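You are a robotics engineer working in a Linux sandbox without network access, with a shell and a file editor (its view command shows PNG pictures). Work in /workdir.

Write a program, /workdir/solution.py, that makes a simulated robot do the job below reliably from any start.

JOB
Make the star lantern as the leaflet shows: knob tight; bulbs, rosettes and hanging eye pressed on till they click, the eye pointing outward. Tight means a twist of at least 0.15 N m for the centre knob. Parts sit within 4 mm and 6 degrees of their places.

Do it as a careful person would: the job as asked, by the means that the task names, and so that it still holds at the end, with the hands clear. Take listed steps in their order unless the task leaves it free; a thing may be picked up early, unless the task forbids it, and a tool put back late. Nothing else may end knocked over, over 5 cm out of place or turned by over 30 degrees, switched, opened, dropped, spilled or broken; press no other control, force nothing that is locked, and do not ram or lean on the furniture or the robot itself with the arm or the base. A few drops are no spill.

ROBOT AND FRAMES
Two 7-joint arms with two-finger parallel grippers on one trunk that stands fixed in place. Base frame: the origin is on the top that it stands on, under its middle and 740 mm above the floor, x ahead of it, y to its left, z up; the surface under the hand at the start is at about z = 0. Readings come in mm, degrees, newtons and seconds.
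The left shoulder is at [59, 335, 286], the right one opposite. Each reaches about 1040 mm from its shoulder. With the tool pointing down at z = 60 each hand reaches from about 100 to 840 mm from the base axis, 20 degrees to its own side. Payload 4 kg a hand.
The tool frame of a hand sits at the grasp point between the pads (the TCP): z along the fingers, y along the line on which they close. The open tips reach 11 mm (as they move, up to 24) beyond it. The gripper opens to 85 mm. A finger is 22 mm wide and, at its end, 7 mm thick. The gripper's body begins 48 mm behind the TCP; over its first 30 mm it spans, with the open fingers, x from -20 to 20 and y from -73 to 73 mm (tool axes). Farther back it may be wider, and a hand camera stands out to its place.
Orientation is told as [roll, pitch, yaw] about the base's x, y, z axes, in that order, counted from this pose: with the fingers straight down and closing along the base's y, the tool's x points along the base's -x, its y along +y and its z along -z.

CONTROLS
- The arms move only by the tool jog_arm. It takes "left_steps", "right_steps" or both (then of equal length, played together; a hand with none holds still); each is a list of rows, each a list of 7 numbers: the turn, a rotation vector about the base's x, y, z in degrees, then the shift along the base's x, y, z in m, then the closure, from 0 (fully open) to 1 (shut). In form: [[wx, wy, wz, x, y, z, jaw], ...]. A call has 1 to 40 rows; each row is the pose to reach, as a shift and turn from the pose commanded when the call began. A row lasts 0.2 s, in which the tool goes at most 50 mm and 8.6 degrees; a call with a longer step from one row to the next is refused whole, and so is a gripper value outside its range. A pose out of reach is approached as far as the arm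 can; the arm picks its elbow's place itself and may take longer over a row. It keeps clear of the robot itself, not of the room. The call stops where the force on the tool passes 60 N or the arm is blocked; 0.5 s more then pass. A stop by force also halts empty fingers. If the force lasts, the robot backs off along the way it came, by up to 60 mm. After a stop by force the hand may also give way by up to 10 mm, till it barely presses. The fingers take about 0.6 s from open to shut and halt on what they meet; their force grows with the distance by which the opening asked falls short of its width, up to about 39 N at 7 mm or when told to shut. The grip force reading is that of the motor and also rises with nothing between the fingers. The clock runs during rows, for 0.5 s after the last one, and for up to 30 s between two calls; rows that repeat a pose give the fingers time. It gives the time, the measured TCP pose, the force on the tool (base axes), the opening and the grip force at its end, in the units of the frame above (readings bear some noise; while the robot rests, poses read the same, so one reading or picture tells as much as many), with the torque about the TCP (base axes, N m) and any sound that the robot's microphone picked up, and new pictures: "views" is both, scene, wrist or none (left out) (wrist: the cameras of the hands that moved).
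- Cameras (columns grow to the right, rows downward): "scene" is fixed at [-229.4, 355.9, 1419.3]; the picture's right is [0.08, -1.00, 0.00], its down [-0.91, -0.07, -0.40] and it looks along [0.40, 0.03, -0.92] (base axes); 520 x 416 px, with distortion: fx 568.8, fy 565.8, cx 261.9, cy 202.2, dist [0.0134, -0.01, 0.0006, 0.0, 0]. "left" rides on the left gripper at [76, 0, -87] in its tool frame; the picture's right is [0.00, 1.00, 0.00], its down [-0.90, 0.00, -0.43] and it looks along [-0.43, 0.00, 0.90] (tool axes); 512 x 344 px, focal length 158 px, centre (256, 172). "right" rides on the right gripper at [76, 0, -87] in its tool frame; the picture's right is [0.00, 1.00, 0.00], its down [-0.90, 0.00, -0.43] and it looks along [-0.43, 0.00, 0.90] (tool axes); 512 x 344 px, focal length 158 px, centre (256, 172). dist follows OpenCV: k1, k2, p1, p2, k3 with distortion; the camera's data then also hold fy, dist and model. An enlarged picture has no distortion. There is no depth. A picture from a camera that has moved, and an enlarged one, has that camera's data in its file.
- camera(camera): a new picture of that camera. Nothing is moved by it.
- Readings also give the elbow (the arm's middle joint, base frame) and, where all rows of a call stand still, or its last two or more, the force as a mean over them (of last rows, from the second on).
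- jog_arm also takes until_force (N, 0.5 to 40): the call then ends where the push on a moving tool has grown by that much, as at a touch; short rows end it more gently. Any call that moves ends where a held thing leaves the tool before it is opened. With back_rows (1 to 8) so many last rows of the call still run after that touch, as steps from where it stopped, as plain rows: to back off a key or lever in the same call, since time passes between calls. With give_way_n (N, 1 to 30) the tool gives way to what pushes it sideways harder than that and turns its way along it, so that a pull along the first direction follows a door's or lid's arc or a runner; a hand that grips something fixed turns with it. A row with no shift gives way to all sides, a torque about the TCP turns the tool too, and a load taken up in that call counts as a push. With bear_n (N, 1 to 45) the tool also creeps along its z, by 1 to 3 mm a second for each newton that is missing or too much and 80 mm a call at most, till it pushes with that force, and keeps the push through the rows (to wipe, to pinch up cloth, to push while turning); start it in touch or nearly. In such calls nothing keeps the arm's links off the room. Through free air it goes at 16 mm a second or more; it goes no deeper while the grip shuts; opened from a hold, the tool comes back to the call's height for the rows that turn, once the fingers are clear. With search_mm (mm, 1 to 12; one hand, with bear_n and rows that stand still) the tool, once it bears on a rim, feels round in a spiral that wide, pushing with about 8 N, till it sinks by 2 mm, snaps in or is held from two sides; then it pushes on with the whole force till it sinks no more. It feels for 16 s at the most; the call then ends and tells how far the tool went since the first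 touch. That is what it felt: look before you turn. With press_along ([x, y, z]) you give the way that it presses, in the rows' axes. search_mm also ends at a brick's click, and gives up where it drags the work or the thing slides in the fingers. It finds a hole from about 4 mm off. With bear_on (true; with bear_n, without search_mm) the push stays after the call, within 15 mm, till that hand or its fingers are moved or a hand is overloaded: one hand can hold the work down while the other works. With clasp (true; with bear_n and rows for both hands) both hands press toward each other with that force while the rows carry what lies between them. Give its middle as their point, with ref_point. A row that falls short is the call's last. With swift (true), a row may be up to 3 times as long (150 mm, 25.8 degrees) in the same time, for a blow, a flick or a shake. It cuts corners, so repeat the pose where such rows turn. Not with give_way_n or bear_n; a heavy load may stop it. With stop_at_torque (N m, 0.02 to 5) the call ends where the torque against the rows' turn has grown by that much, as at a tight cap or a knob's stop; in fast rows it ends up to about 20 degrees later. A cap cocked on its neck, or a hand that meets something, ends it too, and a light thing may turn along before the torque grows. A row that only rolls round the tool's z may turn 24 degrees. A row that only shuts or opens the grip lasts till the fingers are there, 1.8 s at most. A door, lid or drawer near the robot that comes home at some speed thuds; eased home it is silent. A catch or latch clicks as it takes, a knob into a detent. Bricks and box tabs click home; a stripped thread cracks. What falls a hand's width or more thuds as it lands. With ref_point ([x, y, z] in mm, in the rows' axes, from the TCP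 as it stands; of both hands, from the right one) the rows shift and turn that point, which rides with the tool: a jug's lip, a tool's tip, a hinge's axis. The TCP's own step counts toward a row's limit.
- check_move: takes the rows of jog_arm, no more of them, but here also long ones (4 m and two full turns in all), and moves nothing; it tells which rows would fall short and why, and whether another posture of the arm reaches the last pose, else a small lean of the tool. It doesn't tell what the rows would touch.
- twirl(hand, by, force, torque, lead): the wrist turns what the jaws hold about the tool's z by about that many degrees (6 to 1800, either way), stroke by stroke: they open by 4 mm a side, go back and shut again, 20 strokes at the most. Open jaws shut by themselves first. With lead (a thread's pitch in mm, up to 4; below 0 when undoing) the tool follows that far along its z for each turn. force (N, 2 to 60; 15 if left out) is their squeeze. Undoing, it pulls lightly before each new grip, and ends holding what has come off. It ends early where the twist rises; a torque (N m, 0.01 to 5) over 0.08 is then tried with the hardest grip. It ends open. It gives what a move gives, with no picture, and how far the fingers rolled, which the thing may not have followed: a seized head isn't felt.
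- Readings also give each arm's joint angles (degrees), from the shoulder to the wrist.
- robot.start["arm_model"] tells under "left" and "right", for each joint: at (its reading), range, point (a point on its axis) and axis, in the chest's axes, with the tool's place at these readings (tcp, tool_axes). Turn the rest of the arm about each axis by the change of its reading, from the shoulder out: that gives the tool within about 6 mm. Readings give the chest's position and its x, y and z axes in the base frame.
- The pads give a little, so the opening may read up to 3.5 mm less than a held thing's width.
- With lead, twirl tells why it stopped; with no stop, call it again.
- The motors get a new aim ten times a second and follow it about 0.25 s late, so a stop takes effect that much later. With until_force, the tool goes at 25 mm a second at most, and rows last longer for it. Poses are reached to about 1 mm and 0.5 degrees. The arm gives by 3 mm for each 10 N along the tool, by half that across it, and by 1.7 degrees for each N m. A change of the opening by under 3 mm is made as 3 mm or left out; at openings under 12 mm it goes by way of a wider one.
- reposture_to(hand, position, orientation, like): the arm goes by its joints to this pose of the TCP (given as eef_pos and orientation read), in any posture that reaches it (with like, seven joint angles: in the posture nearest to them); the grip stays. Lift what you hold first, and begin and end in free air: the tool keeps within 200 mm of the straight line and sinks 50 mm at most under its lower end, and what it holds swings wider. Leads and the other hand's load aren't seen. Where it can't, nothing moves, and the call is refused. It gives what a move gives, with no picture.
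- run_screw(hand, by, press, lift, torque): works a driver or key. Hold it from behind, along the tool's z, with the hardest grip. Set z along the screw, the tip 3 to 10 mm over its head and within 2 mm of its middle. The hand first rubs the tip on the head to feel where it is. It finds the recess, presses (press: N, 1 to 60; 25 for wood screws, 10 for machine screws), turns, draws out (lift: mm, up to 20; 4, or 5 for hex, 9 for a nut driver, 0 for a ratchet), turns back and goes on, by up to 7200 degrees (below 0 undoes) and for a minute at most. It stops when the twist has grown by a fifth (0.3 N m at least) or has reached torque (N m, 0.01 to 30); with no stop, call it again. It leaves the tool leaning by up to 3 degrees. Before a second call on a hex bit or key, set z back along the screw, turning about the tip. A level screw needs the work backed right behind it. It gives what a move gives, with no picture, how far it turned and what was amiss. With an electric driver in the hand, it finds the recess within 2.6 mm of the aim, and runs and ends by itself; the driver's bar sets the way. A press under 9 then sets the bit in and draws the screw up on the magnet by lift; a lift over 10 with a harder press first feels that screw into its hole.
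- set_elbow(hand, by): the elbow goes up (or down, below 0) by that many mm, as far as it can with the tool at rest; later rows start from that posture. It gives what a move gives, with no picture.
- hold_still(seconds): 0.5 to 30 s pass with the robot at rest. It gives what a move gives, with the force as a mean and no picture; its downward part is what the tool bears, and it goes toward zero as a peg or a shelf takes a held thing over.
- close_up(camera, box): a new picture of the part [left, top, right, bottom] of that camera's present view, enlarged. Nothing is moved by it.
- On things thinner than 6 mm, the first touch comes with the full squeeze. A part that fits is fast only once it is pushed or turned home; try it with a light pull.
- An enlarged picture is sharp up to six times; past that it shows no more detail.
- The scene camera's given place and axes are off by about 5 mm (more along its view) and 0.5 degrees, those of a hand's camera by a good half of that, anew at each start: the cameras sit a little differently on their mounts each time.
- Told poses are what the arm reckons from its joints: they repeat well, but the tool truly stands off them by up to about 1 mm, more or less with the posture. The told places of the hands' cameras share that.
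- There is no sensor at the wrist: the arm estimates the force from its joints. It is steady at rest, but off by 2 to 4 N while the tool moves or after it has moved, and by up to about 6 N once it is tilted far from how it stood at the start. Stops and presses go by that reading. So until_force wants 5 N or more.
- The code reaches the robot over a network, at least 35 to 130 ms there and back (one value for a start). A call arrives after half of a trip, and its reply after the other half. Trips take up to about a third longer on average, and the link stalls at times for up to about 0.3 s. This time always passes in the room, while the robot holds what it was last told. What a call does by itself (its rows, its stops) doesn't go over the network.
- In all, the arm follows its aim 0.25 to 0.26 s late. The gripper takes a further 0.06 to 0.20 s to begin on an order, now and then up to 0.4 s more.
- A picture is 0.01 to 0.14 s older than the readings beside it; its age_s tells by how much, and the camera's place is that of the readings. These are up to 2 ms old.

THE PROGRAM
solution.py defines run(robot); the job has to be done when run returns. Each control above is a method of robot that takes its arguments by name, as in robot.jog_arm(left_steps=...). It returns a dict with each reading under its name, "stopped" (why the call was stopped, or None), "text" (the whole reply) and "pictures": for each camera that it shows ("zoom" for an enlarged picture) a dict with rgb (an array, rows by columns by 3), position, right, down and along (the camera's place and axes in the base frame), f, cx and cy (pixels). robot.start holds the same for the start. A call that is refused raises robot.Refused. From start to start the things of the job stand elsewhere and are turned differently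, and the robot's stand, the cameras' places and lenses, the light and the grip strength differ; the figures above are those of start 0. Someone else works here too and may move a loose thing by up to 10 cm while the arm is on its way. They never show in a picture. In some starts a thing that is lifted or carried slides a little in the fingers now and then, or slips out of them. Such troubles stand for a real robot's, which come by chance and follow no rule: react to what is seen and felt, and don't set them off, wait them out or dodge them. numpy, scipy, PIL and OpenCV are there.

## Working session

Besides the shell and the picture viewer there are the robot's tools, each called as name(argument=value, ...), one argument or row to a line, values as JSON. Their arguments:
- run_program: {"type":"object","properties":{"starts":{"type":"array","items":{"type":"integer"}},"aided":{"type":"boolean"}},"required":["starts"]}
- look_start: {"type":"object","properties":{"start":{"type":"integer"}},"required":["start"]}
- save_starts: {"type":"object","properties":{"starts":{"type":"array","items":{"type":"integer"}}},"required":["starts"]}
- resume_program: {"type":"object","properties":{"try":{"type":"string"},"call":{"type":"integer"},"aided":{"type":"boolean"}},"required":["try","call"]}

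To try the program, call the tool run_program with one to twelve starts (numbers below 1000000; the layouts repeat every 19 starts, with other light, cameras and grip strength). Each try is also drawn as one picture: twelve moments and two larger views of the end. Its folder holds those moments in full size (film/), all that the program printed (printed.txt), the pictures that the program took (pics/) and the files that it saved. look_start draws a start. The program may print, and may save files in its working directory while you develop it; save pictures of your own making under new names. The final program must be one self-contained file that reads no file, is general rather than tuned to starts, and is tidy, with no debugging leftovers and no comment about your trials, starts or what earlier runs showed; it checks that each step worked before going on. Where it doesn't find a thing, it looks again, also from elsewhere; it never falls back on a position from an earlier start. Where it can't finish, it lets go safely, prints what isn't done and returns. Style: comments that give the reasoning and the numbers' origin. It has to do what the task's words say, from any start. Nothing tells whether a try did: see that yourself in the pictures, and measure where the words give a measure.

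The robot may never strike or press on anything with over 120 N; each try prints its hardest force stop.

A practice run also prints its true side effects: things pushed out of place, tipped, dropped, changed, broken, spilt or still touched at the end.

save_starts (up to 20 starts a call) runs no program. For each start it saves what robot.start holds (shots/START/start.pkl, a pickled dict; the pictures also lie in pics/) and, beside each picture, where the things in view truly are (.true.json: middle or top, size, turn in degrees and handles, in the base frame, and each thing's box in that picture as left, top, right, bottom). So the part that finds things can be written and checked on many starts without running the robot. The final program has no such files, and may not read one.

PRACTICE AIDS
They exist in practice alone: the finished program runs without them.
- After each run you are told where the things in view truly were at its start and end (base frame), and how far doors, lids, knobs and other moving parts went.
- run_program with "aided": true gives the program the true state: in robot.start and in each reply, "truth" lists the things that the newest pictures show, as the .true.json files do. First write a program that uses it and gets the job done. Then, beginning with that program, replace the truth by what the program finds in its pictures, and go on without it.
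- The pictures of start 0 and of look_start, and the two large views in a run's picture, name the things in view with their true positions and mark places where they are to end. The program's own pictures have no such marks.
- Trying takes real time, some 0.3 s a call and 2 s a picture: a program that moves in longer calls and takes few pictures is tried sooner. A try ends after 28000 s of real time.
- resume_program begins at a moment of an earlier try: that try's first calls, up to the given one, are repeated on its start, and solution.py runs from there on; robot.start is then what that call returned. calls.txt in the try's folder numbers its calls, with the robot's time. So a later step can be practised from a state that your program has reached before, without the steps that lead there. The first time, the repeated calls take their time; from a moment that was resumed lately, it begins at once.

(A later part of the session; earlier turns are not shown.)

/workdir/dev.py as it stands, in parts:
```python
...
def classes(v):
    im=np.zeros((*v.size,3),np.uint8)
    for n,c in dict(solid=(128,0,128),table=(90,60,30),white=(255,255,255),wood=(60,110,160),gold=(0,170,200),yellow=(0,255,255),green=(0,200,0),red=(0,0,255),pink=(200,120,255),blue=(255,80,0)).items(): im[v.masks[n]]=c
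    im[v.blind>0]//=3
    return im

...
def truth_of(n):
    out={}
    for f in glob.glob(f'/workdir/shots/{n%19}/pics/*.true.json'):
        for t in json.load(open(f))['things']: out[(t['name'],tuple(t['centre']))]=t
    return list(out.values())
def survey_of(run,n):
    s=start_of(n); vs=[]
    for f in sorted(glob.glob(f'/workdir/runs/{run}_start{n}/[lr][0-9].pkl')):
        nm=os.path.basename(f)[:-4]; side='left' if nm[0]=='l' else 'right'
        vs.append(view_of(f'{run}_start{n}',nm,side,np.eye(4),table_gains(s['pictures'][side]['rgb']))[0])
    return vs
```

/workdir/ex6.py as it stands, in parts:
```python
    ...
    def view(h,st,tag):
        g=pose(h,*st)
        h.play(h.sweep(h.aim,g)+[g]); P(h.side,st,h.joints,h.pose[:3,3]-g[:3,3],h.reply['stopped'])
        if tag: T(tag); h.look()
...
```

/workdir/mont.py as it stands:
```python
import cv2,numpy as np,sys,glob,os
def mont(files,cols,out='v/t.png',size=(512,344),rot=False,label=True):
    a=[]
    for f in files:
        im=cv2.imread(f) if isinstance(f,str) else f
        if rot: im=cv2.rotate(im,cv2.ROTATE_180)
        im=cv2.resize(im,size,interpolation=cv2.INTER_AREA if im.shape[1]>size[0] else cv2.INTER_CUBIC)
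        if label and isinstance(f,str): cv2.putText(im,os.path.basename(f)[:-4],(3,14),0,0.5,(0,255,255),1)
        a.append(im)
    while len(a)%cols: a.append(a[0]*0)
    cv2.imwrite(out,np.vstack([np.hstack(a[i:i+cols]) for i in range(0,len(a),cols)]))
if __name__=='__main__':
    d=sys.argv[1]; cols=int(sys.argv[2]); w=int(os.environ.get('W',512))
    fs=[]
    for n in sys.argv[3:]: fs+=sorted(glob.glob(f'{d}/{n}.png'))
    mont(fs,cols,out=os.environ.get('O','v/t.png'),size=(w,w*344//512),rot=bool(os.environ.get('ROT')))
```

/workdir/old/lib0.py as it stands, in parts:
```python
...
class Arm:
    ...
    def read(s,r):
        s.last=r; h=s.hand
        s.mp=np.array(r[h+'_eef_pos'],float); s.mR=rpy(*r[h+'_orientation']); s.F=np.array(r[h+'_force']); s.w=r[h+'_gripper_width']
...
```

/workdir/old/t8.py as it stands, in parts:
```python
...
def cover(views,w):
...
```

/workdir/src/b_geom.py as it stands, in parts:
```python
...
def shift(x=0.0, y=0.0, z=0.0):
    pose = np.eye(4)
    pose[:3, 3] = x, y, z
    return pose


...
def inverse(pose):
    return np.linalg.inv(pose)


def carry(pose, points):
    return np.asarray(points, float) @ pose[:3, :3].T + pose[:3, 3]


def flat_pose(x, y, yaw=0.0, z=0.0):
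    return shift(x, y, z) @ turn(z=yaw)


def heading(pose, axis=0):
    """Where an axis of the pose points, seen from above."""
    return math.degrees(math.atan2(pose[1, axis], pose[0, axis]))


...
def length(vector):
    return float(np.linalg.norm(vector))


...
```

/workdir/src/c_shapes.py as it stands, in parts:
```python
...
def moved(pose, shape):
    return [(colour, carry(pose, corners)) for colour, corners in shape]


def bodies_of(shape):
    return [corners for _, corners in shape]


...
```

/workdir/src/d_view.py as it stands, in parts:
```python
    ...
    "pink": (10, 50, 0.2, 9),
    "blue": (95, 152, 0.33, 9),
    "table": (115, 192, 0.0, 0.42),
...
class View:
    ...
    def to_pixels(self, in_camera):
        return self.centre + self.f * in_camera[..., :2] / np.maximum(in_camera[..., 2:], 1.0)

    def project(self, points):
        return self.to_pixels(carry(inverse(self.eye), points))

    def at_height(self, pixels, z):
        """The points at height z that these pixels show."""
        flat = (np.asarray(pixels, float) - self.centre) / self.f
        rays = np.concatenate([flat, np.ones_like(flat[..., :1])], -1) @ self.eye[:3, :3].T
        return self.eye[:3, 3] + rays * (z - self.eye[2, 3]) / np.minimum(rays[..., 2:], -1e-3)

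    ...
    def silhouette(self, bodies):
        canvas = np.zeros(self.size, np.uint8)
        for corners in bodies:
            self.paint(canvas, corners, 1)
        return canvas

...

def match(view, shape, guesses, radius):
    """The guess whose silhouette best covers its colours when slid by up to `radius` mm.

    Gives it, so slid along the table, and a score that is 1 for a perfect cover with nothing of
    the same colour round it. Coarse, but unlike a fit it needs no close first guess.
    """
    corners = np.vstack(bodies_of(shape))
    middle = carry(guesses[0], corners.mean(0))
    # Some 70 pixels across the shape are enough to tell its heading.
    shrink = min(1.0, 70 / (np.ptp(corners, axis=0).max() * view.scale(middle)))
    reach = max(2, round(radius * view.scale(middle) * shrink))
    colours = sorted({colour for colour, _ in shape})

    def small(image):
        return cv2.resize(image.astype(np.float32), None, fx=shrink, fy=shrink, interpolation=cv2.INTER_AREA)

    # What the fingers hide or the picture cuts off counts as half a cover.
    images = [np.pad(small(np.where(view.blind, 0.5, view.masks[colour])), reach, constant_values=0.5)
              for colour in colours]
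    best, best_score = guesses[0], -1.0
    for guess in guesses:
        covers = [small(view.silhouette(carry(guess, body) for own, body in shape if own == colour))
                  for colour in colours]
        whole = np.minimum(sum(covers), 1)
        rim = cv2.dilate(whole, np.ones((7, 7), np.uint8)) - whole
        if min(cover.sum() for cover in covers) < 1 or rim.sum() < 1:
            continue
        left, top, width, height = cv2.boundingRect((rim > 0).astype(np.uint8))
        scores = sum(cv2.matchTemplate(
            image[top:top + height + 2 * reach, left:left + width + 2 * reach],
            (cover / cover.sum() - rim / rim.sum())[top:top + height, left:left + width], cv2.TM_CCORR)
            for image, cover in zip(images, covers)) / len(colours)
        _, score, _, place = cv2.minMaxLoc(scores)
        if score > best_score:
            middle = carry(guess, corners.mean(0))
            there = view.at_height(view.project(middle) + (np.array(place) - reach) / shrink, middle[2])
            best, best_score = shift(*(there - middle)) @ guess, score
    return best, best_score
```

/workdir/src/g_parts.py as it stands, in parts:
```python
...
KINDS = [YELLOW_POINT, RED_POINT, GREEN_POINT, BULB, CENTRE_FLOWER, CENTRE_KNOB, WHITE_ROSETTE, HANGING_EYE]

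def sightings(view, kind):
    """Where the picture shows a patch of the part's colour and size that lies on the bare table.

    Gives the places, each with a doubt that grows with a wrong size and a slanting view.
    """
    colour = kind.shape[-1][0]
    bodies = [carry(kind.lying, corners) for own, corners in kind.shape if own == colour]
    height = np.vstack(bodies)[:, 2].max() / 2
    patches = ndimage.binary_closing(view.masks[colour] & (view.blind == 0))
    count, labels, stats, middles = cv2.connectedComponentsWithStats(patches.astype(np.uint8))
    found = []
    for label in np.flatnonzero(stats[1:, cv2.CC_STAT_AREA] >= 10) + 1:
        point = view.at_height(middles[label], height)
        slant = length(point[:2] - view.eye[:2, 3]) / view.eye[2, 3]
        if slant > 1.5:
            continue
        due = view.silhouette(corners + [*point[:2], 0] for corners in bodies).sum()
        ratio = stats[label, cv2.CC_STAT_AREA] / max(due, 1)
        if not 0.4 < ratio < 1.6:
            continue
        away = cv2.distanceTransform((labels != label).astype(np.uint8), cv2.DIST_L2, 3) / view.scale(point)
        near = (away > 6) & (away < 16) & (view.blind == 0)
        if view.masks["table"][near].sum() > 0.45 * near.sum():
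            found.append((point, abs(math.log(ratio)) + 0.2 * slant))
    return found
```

```bash
cd /workdir && python3 - <<'EOF'
s=open('src/d_view.py').read()
a=s.index('def match(view'); 
s=s[:a]+'''def match(view, shape, guesses, radius):
    """The guess whose silhouette best covers its colours when slid by up to `radius` mm.

    Gives it, so slid along the table, and a score that is 1 for a full cover with bare table all
    round. Coarse, but unlike a fit it needs no close first guess.
    """
    corners = np.vstack(bodies_of(shape))
    scale = view.scale(carry(guesses[0], corners.mean(0)))
    # Some 70 pixels across the shape are enough to tell its heading.
    shrink = min(1.0, 70 / (np.ptp(corners, axis=0).max() * scale))
    reach = max(2, round(radius * scale * shrink))
    colours = sorted({colour for colour, _ in shape})

    def small(image):
        return cv2.resize(image.astype(np.float32), None, fx=shrink, fy=shrink, interpolation=cv2.INTER_AREA)

    # What the fingers hide or the picture cuts off counts half.
    images = [np.pad(small(np.where(view.blind, 0.5, mask)), reach, constant_values=0.5)
              for mask in [~view.masks["table"], *(view.masks[colour] for colour in colours)]]
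    best, best_score = guesses[0], -1.0
    for guess in guesses:
        covers = [small(view.silhouette(carry(guess, body) for own, body in shape if own == colour))
                  for colour in colours]
        whole = np.minimum(sum(covers), 1)
        rim = cv2.dilate(whole, np.ones((7, 7), np.uint8)) - whole
        if min(cover.sum() for cover in covers) < 1 or rim.sum() < 1:
            continue
        left, top, width, height = cv2.boundingRect((rim > 0).astype(np.uint8))
        weights = [-rim / rim.sum(), *(cover / cover.sum() / len(covers) for cover in covers)]
        scores = sum(cv2.matchTemplate(image[top:top + height + 2 * reach, left:left + width + 2 * reach],
                                       weight[top:top + height, left:left + width], cv2.TM_CCORR)
                     for image, weight in zip(images, weights))
        _, score, _, place = cv2.minMaxLoc(scores)
        if score > best_score:
            middle = carry(guess, corners.mean(0))
            there = view.at_height(view.project(middle) + (np.array(place) - reach) / shrink, middle[2])
            best, best_score = shift(*(there - middle)) @ guess, score
    return best, best_score


'''
s=s.replace('''    "blue": (95''','''    "purple": (50, 95, 0.3, 9),
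    "blue": (95''')
open('src/d_view.py','w').write(s)
s=open('src/g_parts.py').read()
a=s.index('def sightings(view')
s=s[:a]+'''def locate(view, kind, point, radius):
    """The part's pose near that point of the table, whichever way it lies, and the match's score."""
    headings = np.arange(0, 360 / kind.turns, 15)
    return match(view, kind.solid, [flat_pose(*point[:2], yaw) @ kind.lying for yaw in headings], radius)


def sightings(view, kind):
    """The poses and scores of all patches in the picture that have the part's size, shape and colour."""
    colour, bodies = kind.shape[-1][0], bodies_of(moved(kind.lying, kind.shape))
    places, found = [], []
    # Gloss breaks up a patch of colour, and a neighbour merges with a solid patch: try both kinds.
    for mask in (view.masks["solid"], view.masks[colour]):
        patches = ndimage.binary_closing(mask & (view.blind == 0)).astype(np.uint8)
        _, labels, stats, middles = cv2.connectedComponentsWithStats(patches)
        for label in np.flatnonzero(stats[1:, cv2.CC_STAT_AREA] >= 12) + 1:
            point = view.at_height(middles[label], 8)
            if length(point[:2] - view.eye[:2, 3]) > 1.5 * view.eye[2, 3]:
                continue
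            due = view.silhouette(corners + [*point[:2], 0] for corners in bodies).sum()
            if (0.3 * due < stats[label, cv2.CC_STAT_AREA] < 1.6 * due and view.masks[colour][labels == label].any()
                    and all(length(point - other) > kind.size / 4 for other in places)):
                places.append(point)
    for point in places:
        pose, score = locate(view, kind, point, kind.size / 3)
        inside = view.silhouette(bodies_of(moved(pose, kind.shape))) > 0
        found.append((pose, score, view.masks[colour][inside].mean() if inside.any() else 0))
    return found
'''
open('src/g_parts.py','w').write(s)
EOF
cat > t1.py <<'EOF'
from dev import *
NM={'yellow point':'yellow star point','red point':'red star point','green point':'green star point','bulb':'fairy bulb','flower':'centre flower','rosette':'white rosette','knob':'gold','eye':'eye'}
RUNS=[('014',k) for k in (0,10,18,11,12,13,14,16,17)]+[('012',k) for k in (1,2,3,4,5,6,7,8,9)]
if __name__=='__main__':
  R={}
  for run,n in RUNS:
    t0=time.time(); vs=survey_of(run,n); tr=truth_of(n)
    for k in KINDS:
        al=sorted([s for v in vs for s in sightings(v,k)],key=lambda s:-s[1]); m=[]
        for p,sc,ti in al:
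            c=(p@inverse(k.lying))[:2,3]
            for q in m:
                if length(q[0]-c)<max(15,k.size/3): q[1].append((sc,ti)); break
            else: m.append([c,[(sc,ti)]])
        R[n,k.name]=(m,[t['centre'][:2] for t in tr if t['name']==NM[k.name]])
  print(time.time()-t0); pickle.dump(R,open('/tmp/R.pkl','wb'))
EOF
python3 t1.py; cat > t2.py <<'EOF'
import pickle,numpy as np
R=pickle.load(open('/tmp/R.pkl','rb'))
for name in dict.fromkeys(k for _,k in R):
    good=[];bad=[];miss=0
    for (n,k),(m,T) in R.items():
        if k!=name: continue
        miss+=sum(not any(np.hypot(*(q[0]-t))<15 for q in m) for t in T)
        for i,(c,l) in enumerate(m):
            ok=any(np.hypot(*(c-t))<15 for t in T)
            (good if ok else bad).append((l[0][0],max(t for s,t in l if s>l[0][0]-.25),n,c.round().astype(int).tolist()))
    f=lambda L:' '.join(f'{s:.2f}/{t:.2f}' for s,t,n,c in L)
    g=lambda L:' '.join(f'{s:.2f}/{t:.2f}@{n}{c}' for s,t,n,c in L)
    print(name,'miss',miss,'\n  worst good',f(sorted(good)[:6]),'| tint',f(sorted(good,key=lambda x:x[1])[:4]))
    b=sorted([x for x in bad if x[1]>.12],reverse=True)
    print('  best bad',g(b[:6]) if good and name not in('knob','eye') else f(b[:26]))
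EOF
python3 t2.py
```

```text
4.361218452453613
yellow point miss 0 
  worst good 0.57/0.63 0.71/0.74 0.74/0.47 0.78/0.74 0.79/0.75 0.79/0.76 | tint 0.74/0.47 0.57/0.63 0.79/0.70 0.87/0.72
  best bad 0.39/0.60@17[215, 207]
red point miss 0 
  worst good 0.68/0.55 0.70/0.68 0.70/0.71 0.72/0.65 0.74/0.49 0.74/0.72 | tint 0.74/0.49 0.77/0.54 0.68/0.55 0.82/0.56
  best bad 0.53/0.56@5[275, 361] 0.32/0.35@18[-70, -829] 0.29/0.61@8[-74, -794] 0.27/0.15@8[-76, -232] 0.26/0.71@0[60, 868] 0.19/0.83@2[268, 483]
green point miss 0 
  worst good 0.68/0.70 0.72/0.51 0.75/0.69 0.78/0.67 0.78/0.61 0.78/0.68 | tint 0.72/0.51 0.89/0.53 0.86/0.54 0.83/0.55
  best bad 0.49/0.12@8[278, -953] 0.44/0.13@1[507, -531] 0.44/0.81@8[819, -19] 0.43/0.13@7[480, -556] 0.43/0.12@9[480, -557] 0.43/0.13@11[477, -554]
bulb miss 3 
  worst good 0.30/0.52 0.47/0.70 0.47/0.79 0.48/0.42 0.48/0.75 0.50/0.74 | tint 0.48/0.42 0.62/0.51 0.30/0.52 0.56/0.54
  best bad 0.57/0.59@10[665, -323] 0.47/0.59@7[260, -852] 0.45/0.91@9[525, -454] 0.45/0.64@8[267, -611] 0.45/0.60@1[266, -840] 0.44/0.61@17[268, -843]
flower miss 0 
  worst good 0.61/0.98 0.62/0.98 0.65/0.97 0.65/0.96 0.67/0.99 0.67/1.00 | tint 0.71/0.95 0.72/0.95 0.68/0.96 0.65/0.96
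  best bad 
knob miss 0 
  worst good  | tint 
  best bad 0.96/0.49 0.96/0.51 0.96/0.57 0.95/0.43 0.94/0.50 0.93/0.52 0.93/0.56 0.89/0.53 0.88/0.57 0.87/0.46 0.87/0.56 0.87/0.45 0.87/0.50 0.87/0.59 0.86/0.47 0.84/0.48 0.84/0.55 0.83/0.48 0.81/0.41 0.64/0.34 0.58/0.62 0.56/0.62 0.54/0.37 0.53/0.46 0.53/0.54 0.52/0.14
rosette miss 1 
  worst good 0.79/0.96 0.81/0.81 0.83/0.83 0.83/0.83 0.83/0.90 0.84/0.84 | tint 0.81/0.81 0.83/0.83 0.83/0.83 0.84/0.84
  best bad 0.93/0.93@6[140, -538] 0.91/0.29@18[264, -692] 0.89/0.27@8[263, -689] 0.87/0.24@0[259, -587] 0.87/0.16@16[261, -995] 0.87/0.16@9[263, -998]
eye miss 0 
  worst good  | tint 
  best bad 0.90/0.99 0.90/0.91 0.89/0.94 0.89/0.98 0.88/0.95 0.88/0.89 0.88/0.92 0.87/0.91 0.86/0.90 0.85/0.87 0.85/0.85 0.84/0.84 0.81/0.89 0.80/0.81 0.68/0.74 0.45/0.44 0.42/0.41 0.39/0.78 0.36/0.35 0.33/0.71 0.29/0.85 0.29/0.77 0.28/0.83 0.28/0.63 0.27/0.81 0.26/0.70
```

```bash
cd /workdir && python3 - <<'EOF'
s=open('src/d_view.py').read()
s=s.replace('''        rim = cv2.dilate(whole, np.ones((7, 7), np.uint8)) - whole
''','''        # Colours bleed by a pixel, so the rim that has to be bare begins beyond that.
        rim = ndimage.maximum_filter(whole, 9) - ndimage.maximum_filter(whole, 3)
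''')
open('src/d_view.py','w').write(s)
EOF
python3 t1.py; python3 t2.py | grep -A2 -E "^(bulb|flower|knob|eye|yellow|red)" | cut -c1-330; python3 - <<'EOF'
import pickle,numpy as np
R=pickle.load(open('/tmp/R.pkl','rb'))
for (n,k),(m,T) in R.items():
    if k in('bulb','rosette'):
        for t in T:
            b=[q[1][0][0] for q in m if np.hypot(*(q[0]-t))<15]
            if not b or max(b)<.65: print(n,k,t,np.round(b,2))
EOF
```

```text
17.86853313446045
yellow point miss 0 
  worst good 0.67/0.64 0.88/0.74 0.92/0.76 0.92/0.74 0.92/0.77 0.92/0.70 | tint 0.93/0.47 0.67/0.64 0.92/0.70 0.97/0.72
  best bad 0.40/0.61@17[213, 208] 0.00/0.30@10[217, 126]
red point miss 0 
  worst good 0.86/0.71 0.87/0.65 0.87/0.56 0.88/0.62 0.88/0.70 0.88/0.62 | tint 0.99/0.54 0.87/0.56 0.96/0.56 0.98/0.57
  best bad 0.35/0.17@18[-73, -829] 0.33/0.73@0[60, 870] 0.32/0.63@8[-75, -792] 0.31/0.16@8[-79, -232] 0.25/0.13@10[540, 316] 0.22/0.40@16[133, 517]
--
bulb miss 3 
  worst good 0.32/0.55 0.48/0.41 0.48/0.72 0.50/0.70 0.50/0.79 0.52/0.74 | tint 0.48/0.41 0.63/0.51 0.56/0.54 0.32/0.55
  best bad 0.59/0.59@10[665, -323] 0.49/1.00@9[527, -456] 0.47/0.59@7[260, -852] 0.46/0.60@8[269, -610] 0.45/0.87@17[612, -390] 0.45/0.60@1[266, -840]
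flower miss 0 
  worst good 0.86/0.97 0.87/0.98 0.87/1.00 0.88/0.99 0.91/0.98 0.91/0.99 | tint 0.92/0.95 0.92/0.95 0.94/0.97 0.86/0.97
  best bad 
knob miss 0 
  worst good  | tint 
  best bad 1.00/0.47 1.00/0.57 1.00/0.50 0.98/0.48 0.97/0.51 0.97/0.49 0.96/0.43 0.96/0.52 0.95/0.50 0.94/0.56 0.89/0.53 0.88/0.57 0.88/0.46 0.87/0.56 0.87/0.45 0.87/0.59 0.84/0.55 0.83/0.48 0.77/0.41 0.65/0.62 0.64/0.37 0.63/0.34 0.62/0.62 0.61/0.50 0.61/0.14 0.61/0.60
--
eye miss 0 
  worst good  | tint 
  best bad 0.99/0.99 0.98/0.98 0.95/0.95 0.94/0.94 0.92/0.92 0.92/0.91 0.91/0.91 0.89/0.91 0.89/0.89 0.87/0.87 0.85/0.85 0.84/0.84 0.83/0.89 0.81/0.81 0.68/0.74 0.45/0.79 0.44/0.44 0.41/0.41 0.36/0.89 0.36/0.35 0.34/0.70 0.33/0.85 0.32/0.74 0.32/0.71 0.31/0.73 0.30/0.82
0 bulb [110.0, 127.0] [0.63]
0 bulb [201.0, 178.0] [0.64]
10 bulb [615.0, -418.0] [0.63 0.63]
10 bulb [649.0, -332.0] [0.61]
10 bulb [205.0, -195.0] [0.62]
18 bulb [176.0, 54.0] [0.48]
18 bulb [452.0, -42.0] [0.64]
18 bulb [641.0, 56.0] [0.58]
18 bulb [402.0, 33.0] [0.62]
11 bulb [205.0, -212.0] [0.63]
11 bulb [648.0, -484.0] [0.6]
11 bulb [462.0, -324.0] [0.64]
11 bulb [605.0, -320.0] [0.62]
11 bulb [220.0, -290.0] [0.55]
12 bulb [359.0, -245.0] []
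13 bulb [194.0, -215.0] [0.6]
13 bulb [267.0, -232.0] [0.65]
13 bulb [260.0, -284.0] [0.58]
13 bulb [516.0, -260.0] [0.62]
14 bulb [377.0, -475.0] [0.62]
14 bulb [263.0, -268.0] [0.53]
14 bulb [201.0, -453.0] [0.63]
14 bulb [147.0, -296.0] [0.59]
14 bulb [477.0, -469.0] [0.62]
16 bulb [149.0, -149.0] [0.63]
16 bulb [527.0, -464.0] [0.64]
17 bulb [556.0, -412.0] [0.61]
1 bulb [164.0, -69.0] [0.61]
1 bulb [475.0, -375.0] [0.58]
1 bulb [245.0, -426.0] [0.57]
1 bulb [131.0, -141.0] [0.65]
2 bulb [435.0, -412.0] [0.65]
2 bulb [218.0, -314.0] [0.63]
3 bulb [192.0, 377.0] [0.57]
3 bulb [196.0, 267.0] [0.5]
3 bulb [668.0, 184.0] [0.62]
4 bulb [503.0, -286.0] [0.62]
4 bulb [386.0, -492.0] [0.57]
4 bulb [263.0, -486.0] [0.54]
4 bulb [672.0, -329.0] [0.63]
5 bulb [267.0, -350.0] [0.64]
5 bulb [216.0, -446.0] [0.62]
5 bulb [660.0, -481.0] [0.64]
5 bulb [356.0, -481.0] []
5 bulb [439.0, -468.0] [0.62]
6 bulb [371.0, -329.0] [0.58]
6 bulb [343.0, -413.0] [0.6]
6 bulb [121.0, -211.0] [0.56]
6 bulb [580.0, -453.0] [0.63]
6 bulb [234.0, -435.0] [0.5]
7 bulb [197.0, -417.0] [0.48]
7 bulb [694.0, -279.0] [0.61]
7 bulb [174.0, -37.0] [0.32]
7 bulb [432.0, -353.0] [0.65]
7 bulb [380.0, -413.0] [0.59]
8 bulb [247.0, 78.0] [0.65]
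8 bulb [173.0, -171.0] [0.65]
8 bulb [582.0, -95.0] [0.62]
8 bulb [243.0, -13.0] []
8 rosette [142.0, 0.0] []
9 bulb [191.0, -371.0] [0.64]
9 bulb [218.0, -428.0] [0.52]
9 bulb [279.0, -462.0] [0.63]
9 bulb [180.0, -165.0] [0.55]
```

```bash
cd /workdir && cat > t3.py <<'EOF'
from dev import *
ims=[]
for run,n,p in [('014',12,[359,-245]),('014',18,[176,54]),('014',11,[220,-290]),('014',14,[263,-268]),('014',10,[649,-332]),('014',0,[110,127])]:
    row=[]
    for v in survey_of(run,n):
        c=carry(inverse(v.eye),[*p,8]); px=v.to_pixels(c).round().astype(int)
        if c[2]<20 or not(16<px[0]<496 and 16<px[1]<328) or v.blind[px[1],px[0]] or length(v.eye[:2,3]-p)>600: continue
        cut=lambda im:cv2.resize(im[px[1]-16:px[1]+16,px[0]-16:px[0]+16],None,fx=4,fy=4,interpolation=cv2.INTER_NEAREST)
        row+=[cut(np.clip(v.rgb[:,:,::-1]*1.2,0,255).astype(np.uint8)),cut(classes(v))]
    row=(row+[np.zeros((128,128,3),np.uint8)]*8)[:8]; ims.append(np.hstack(row))
cv2.imwrite('v/t.png',np.vstack(ims))
EOF
python3 t3.py
```

```text
(no output)
```

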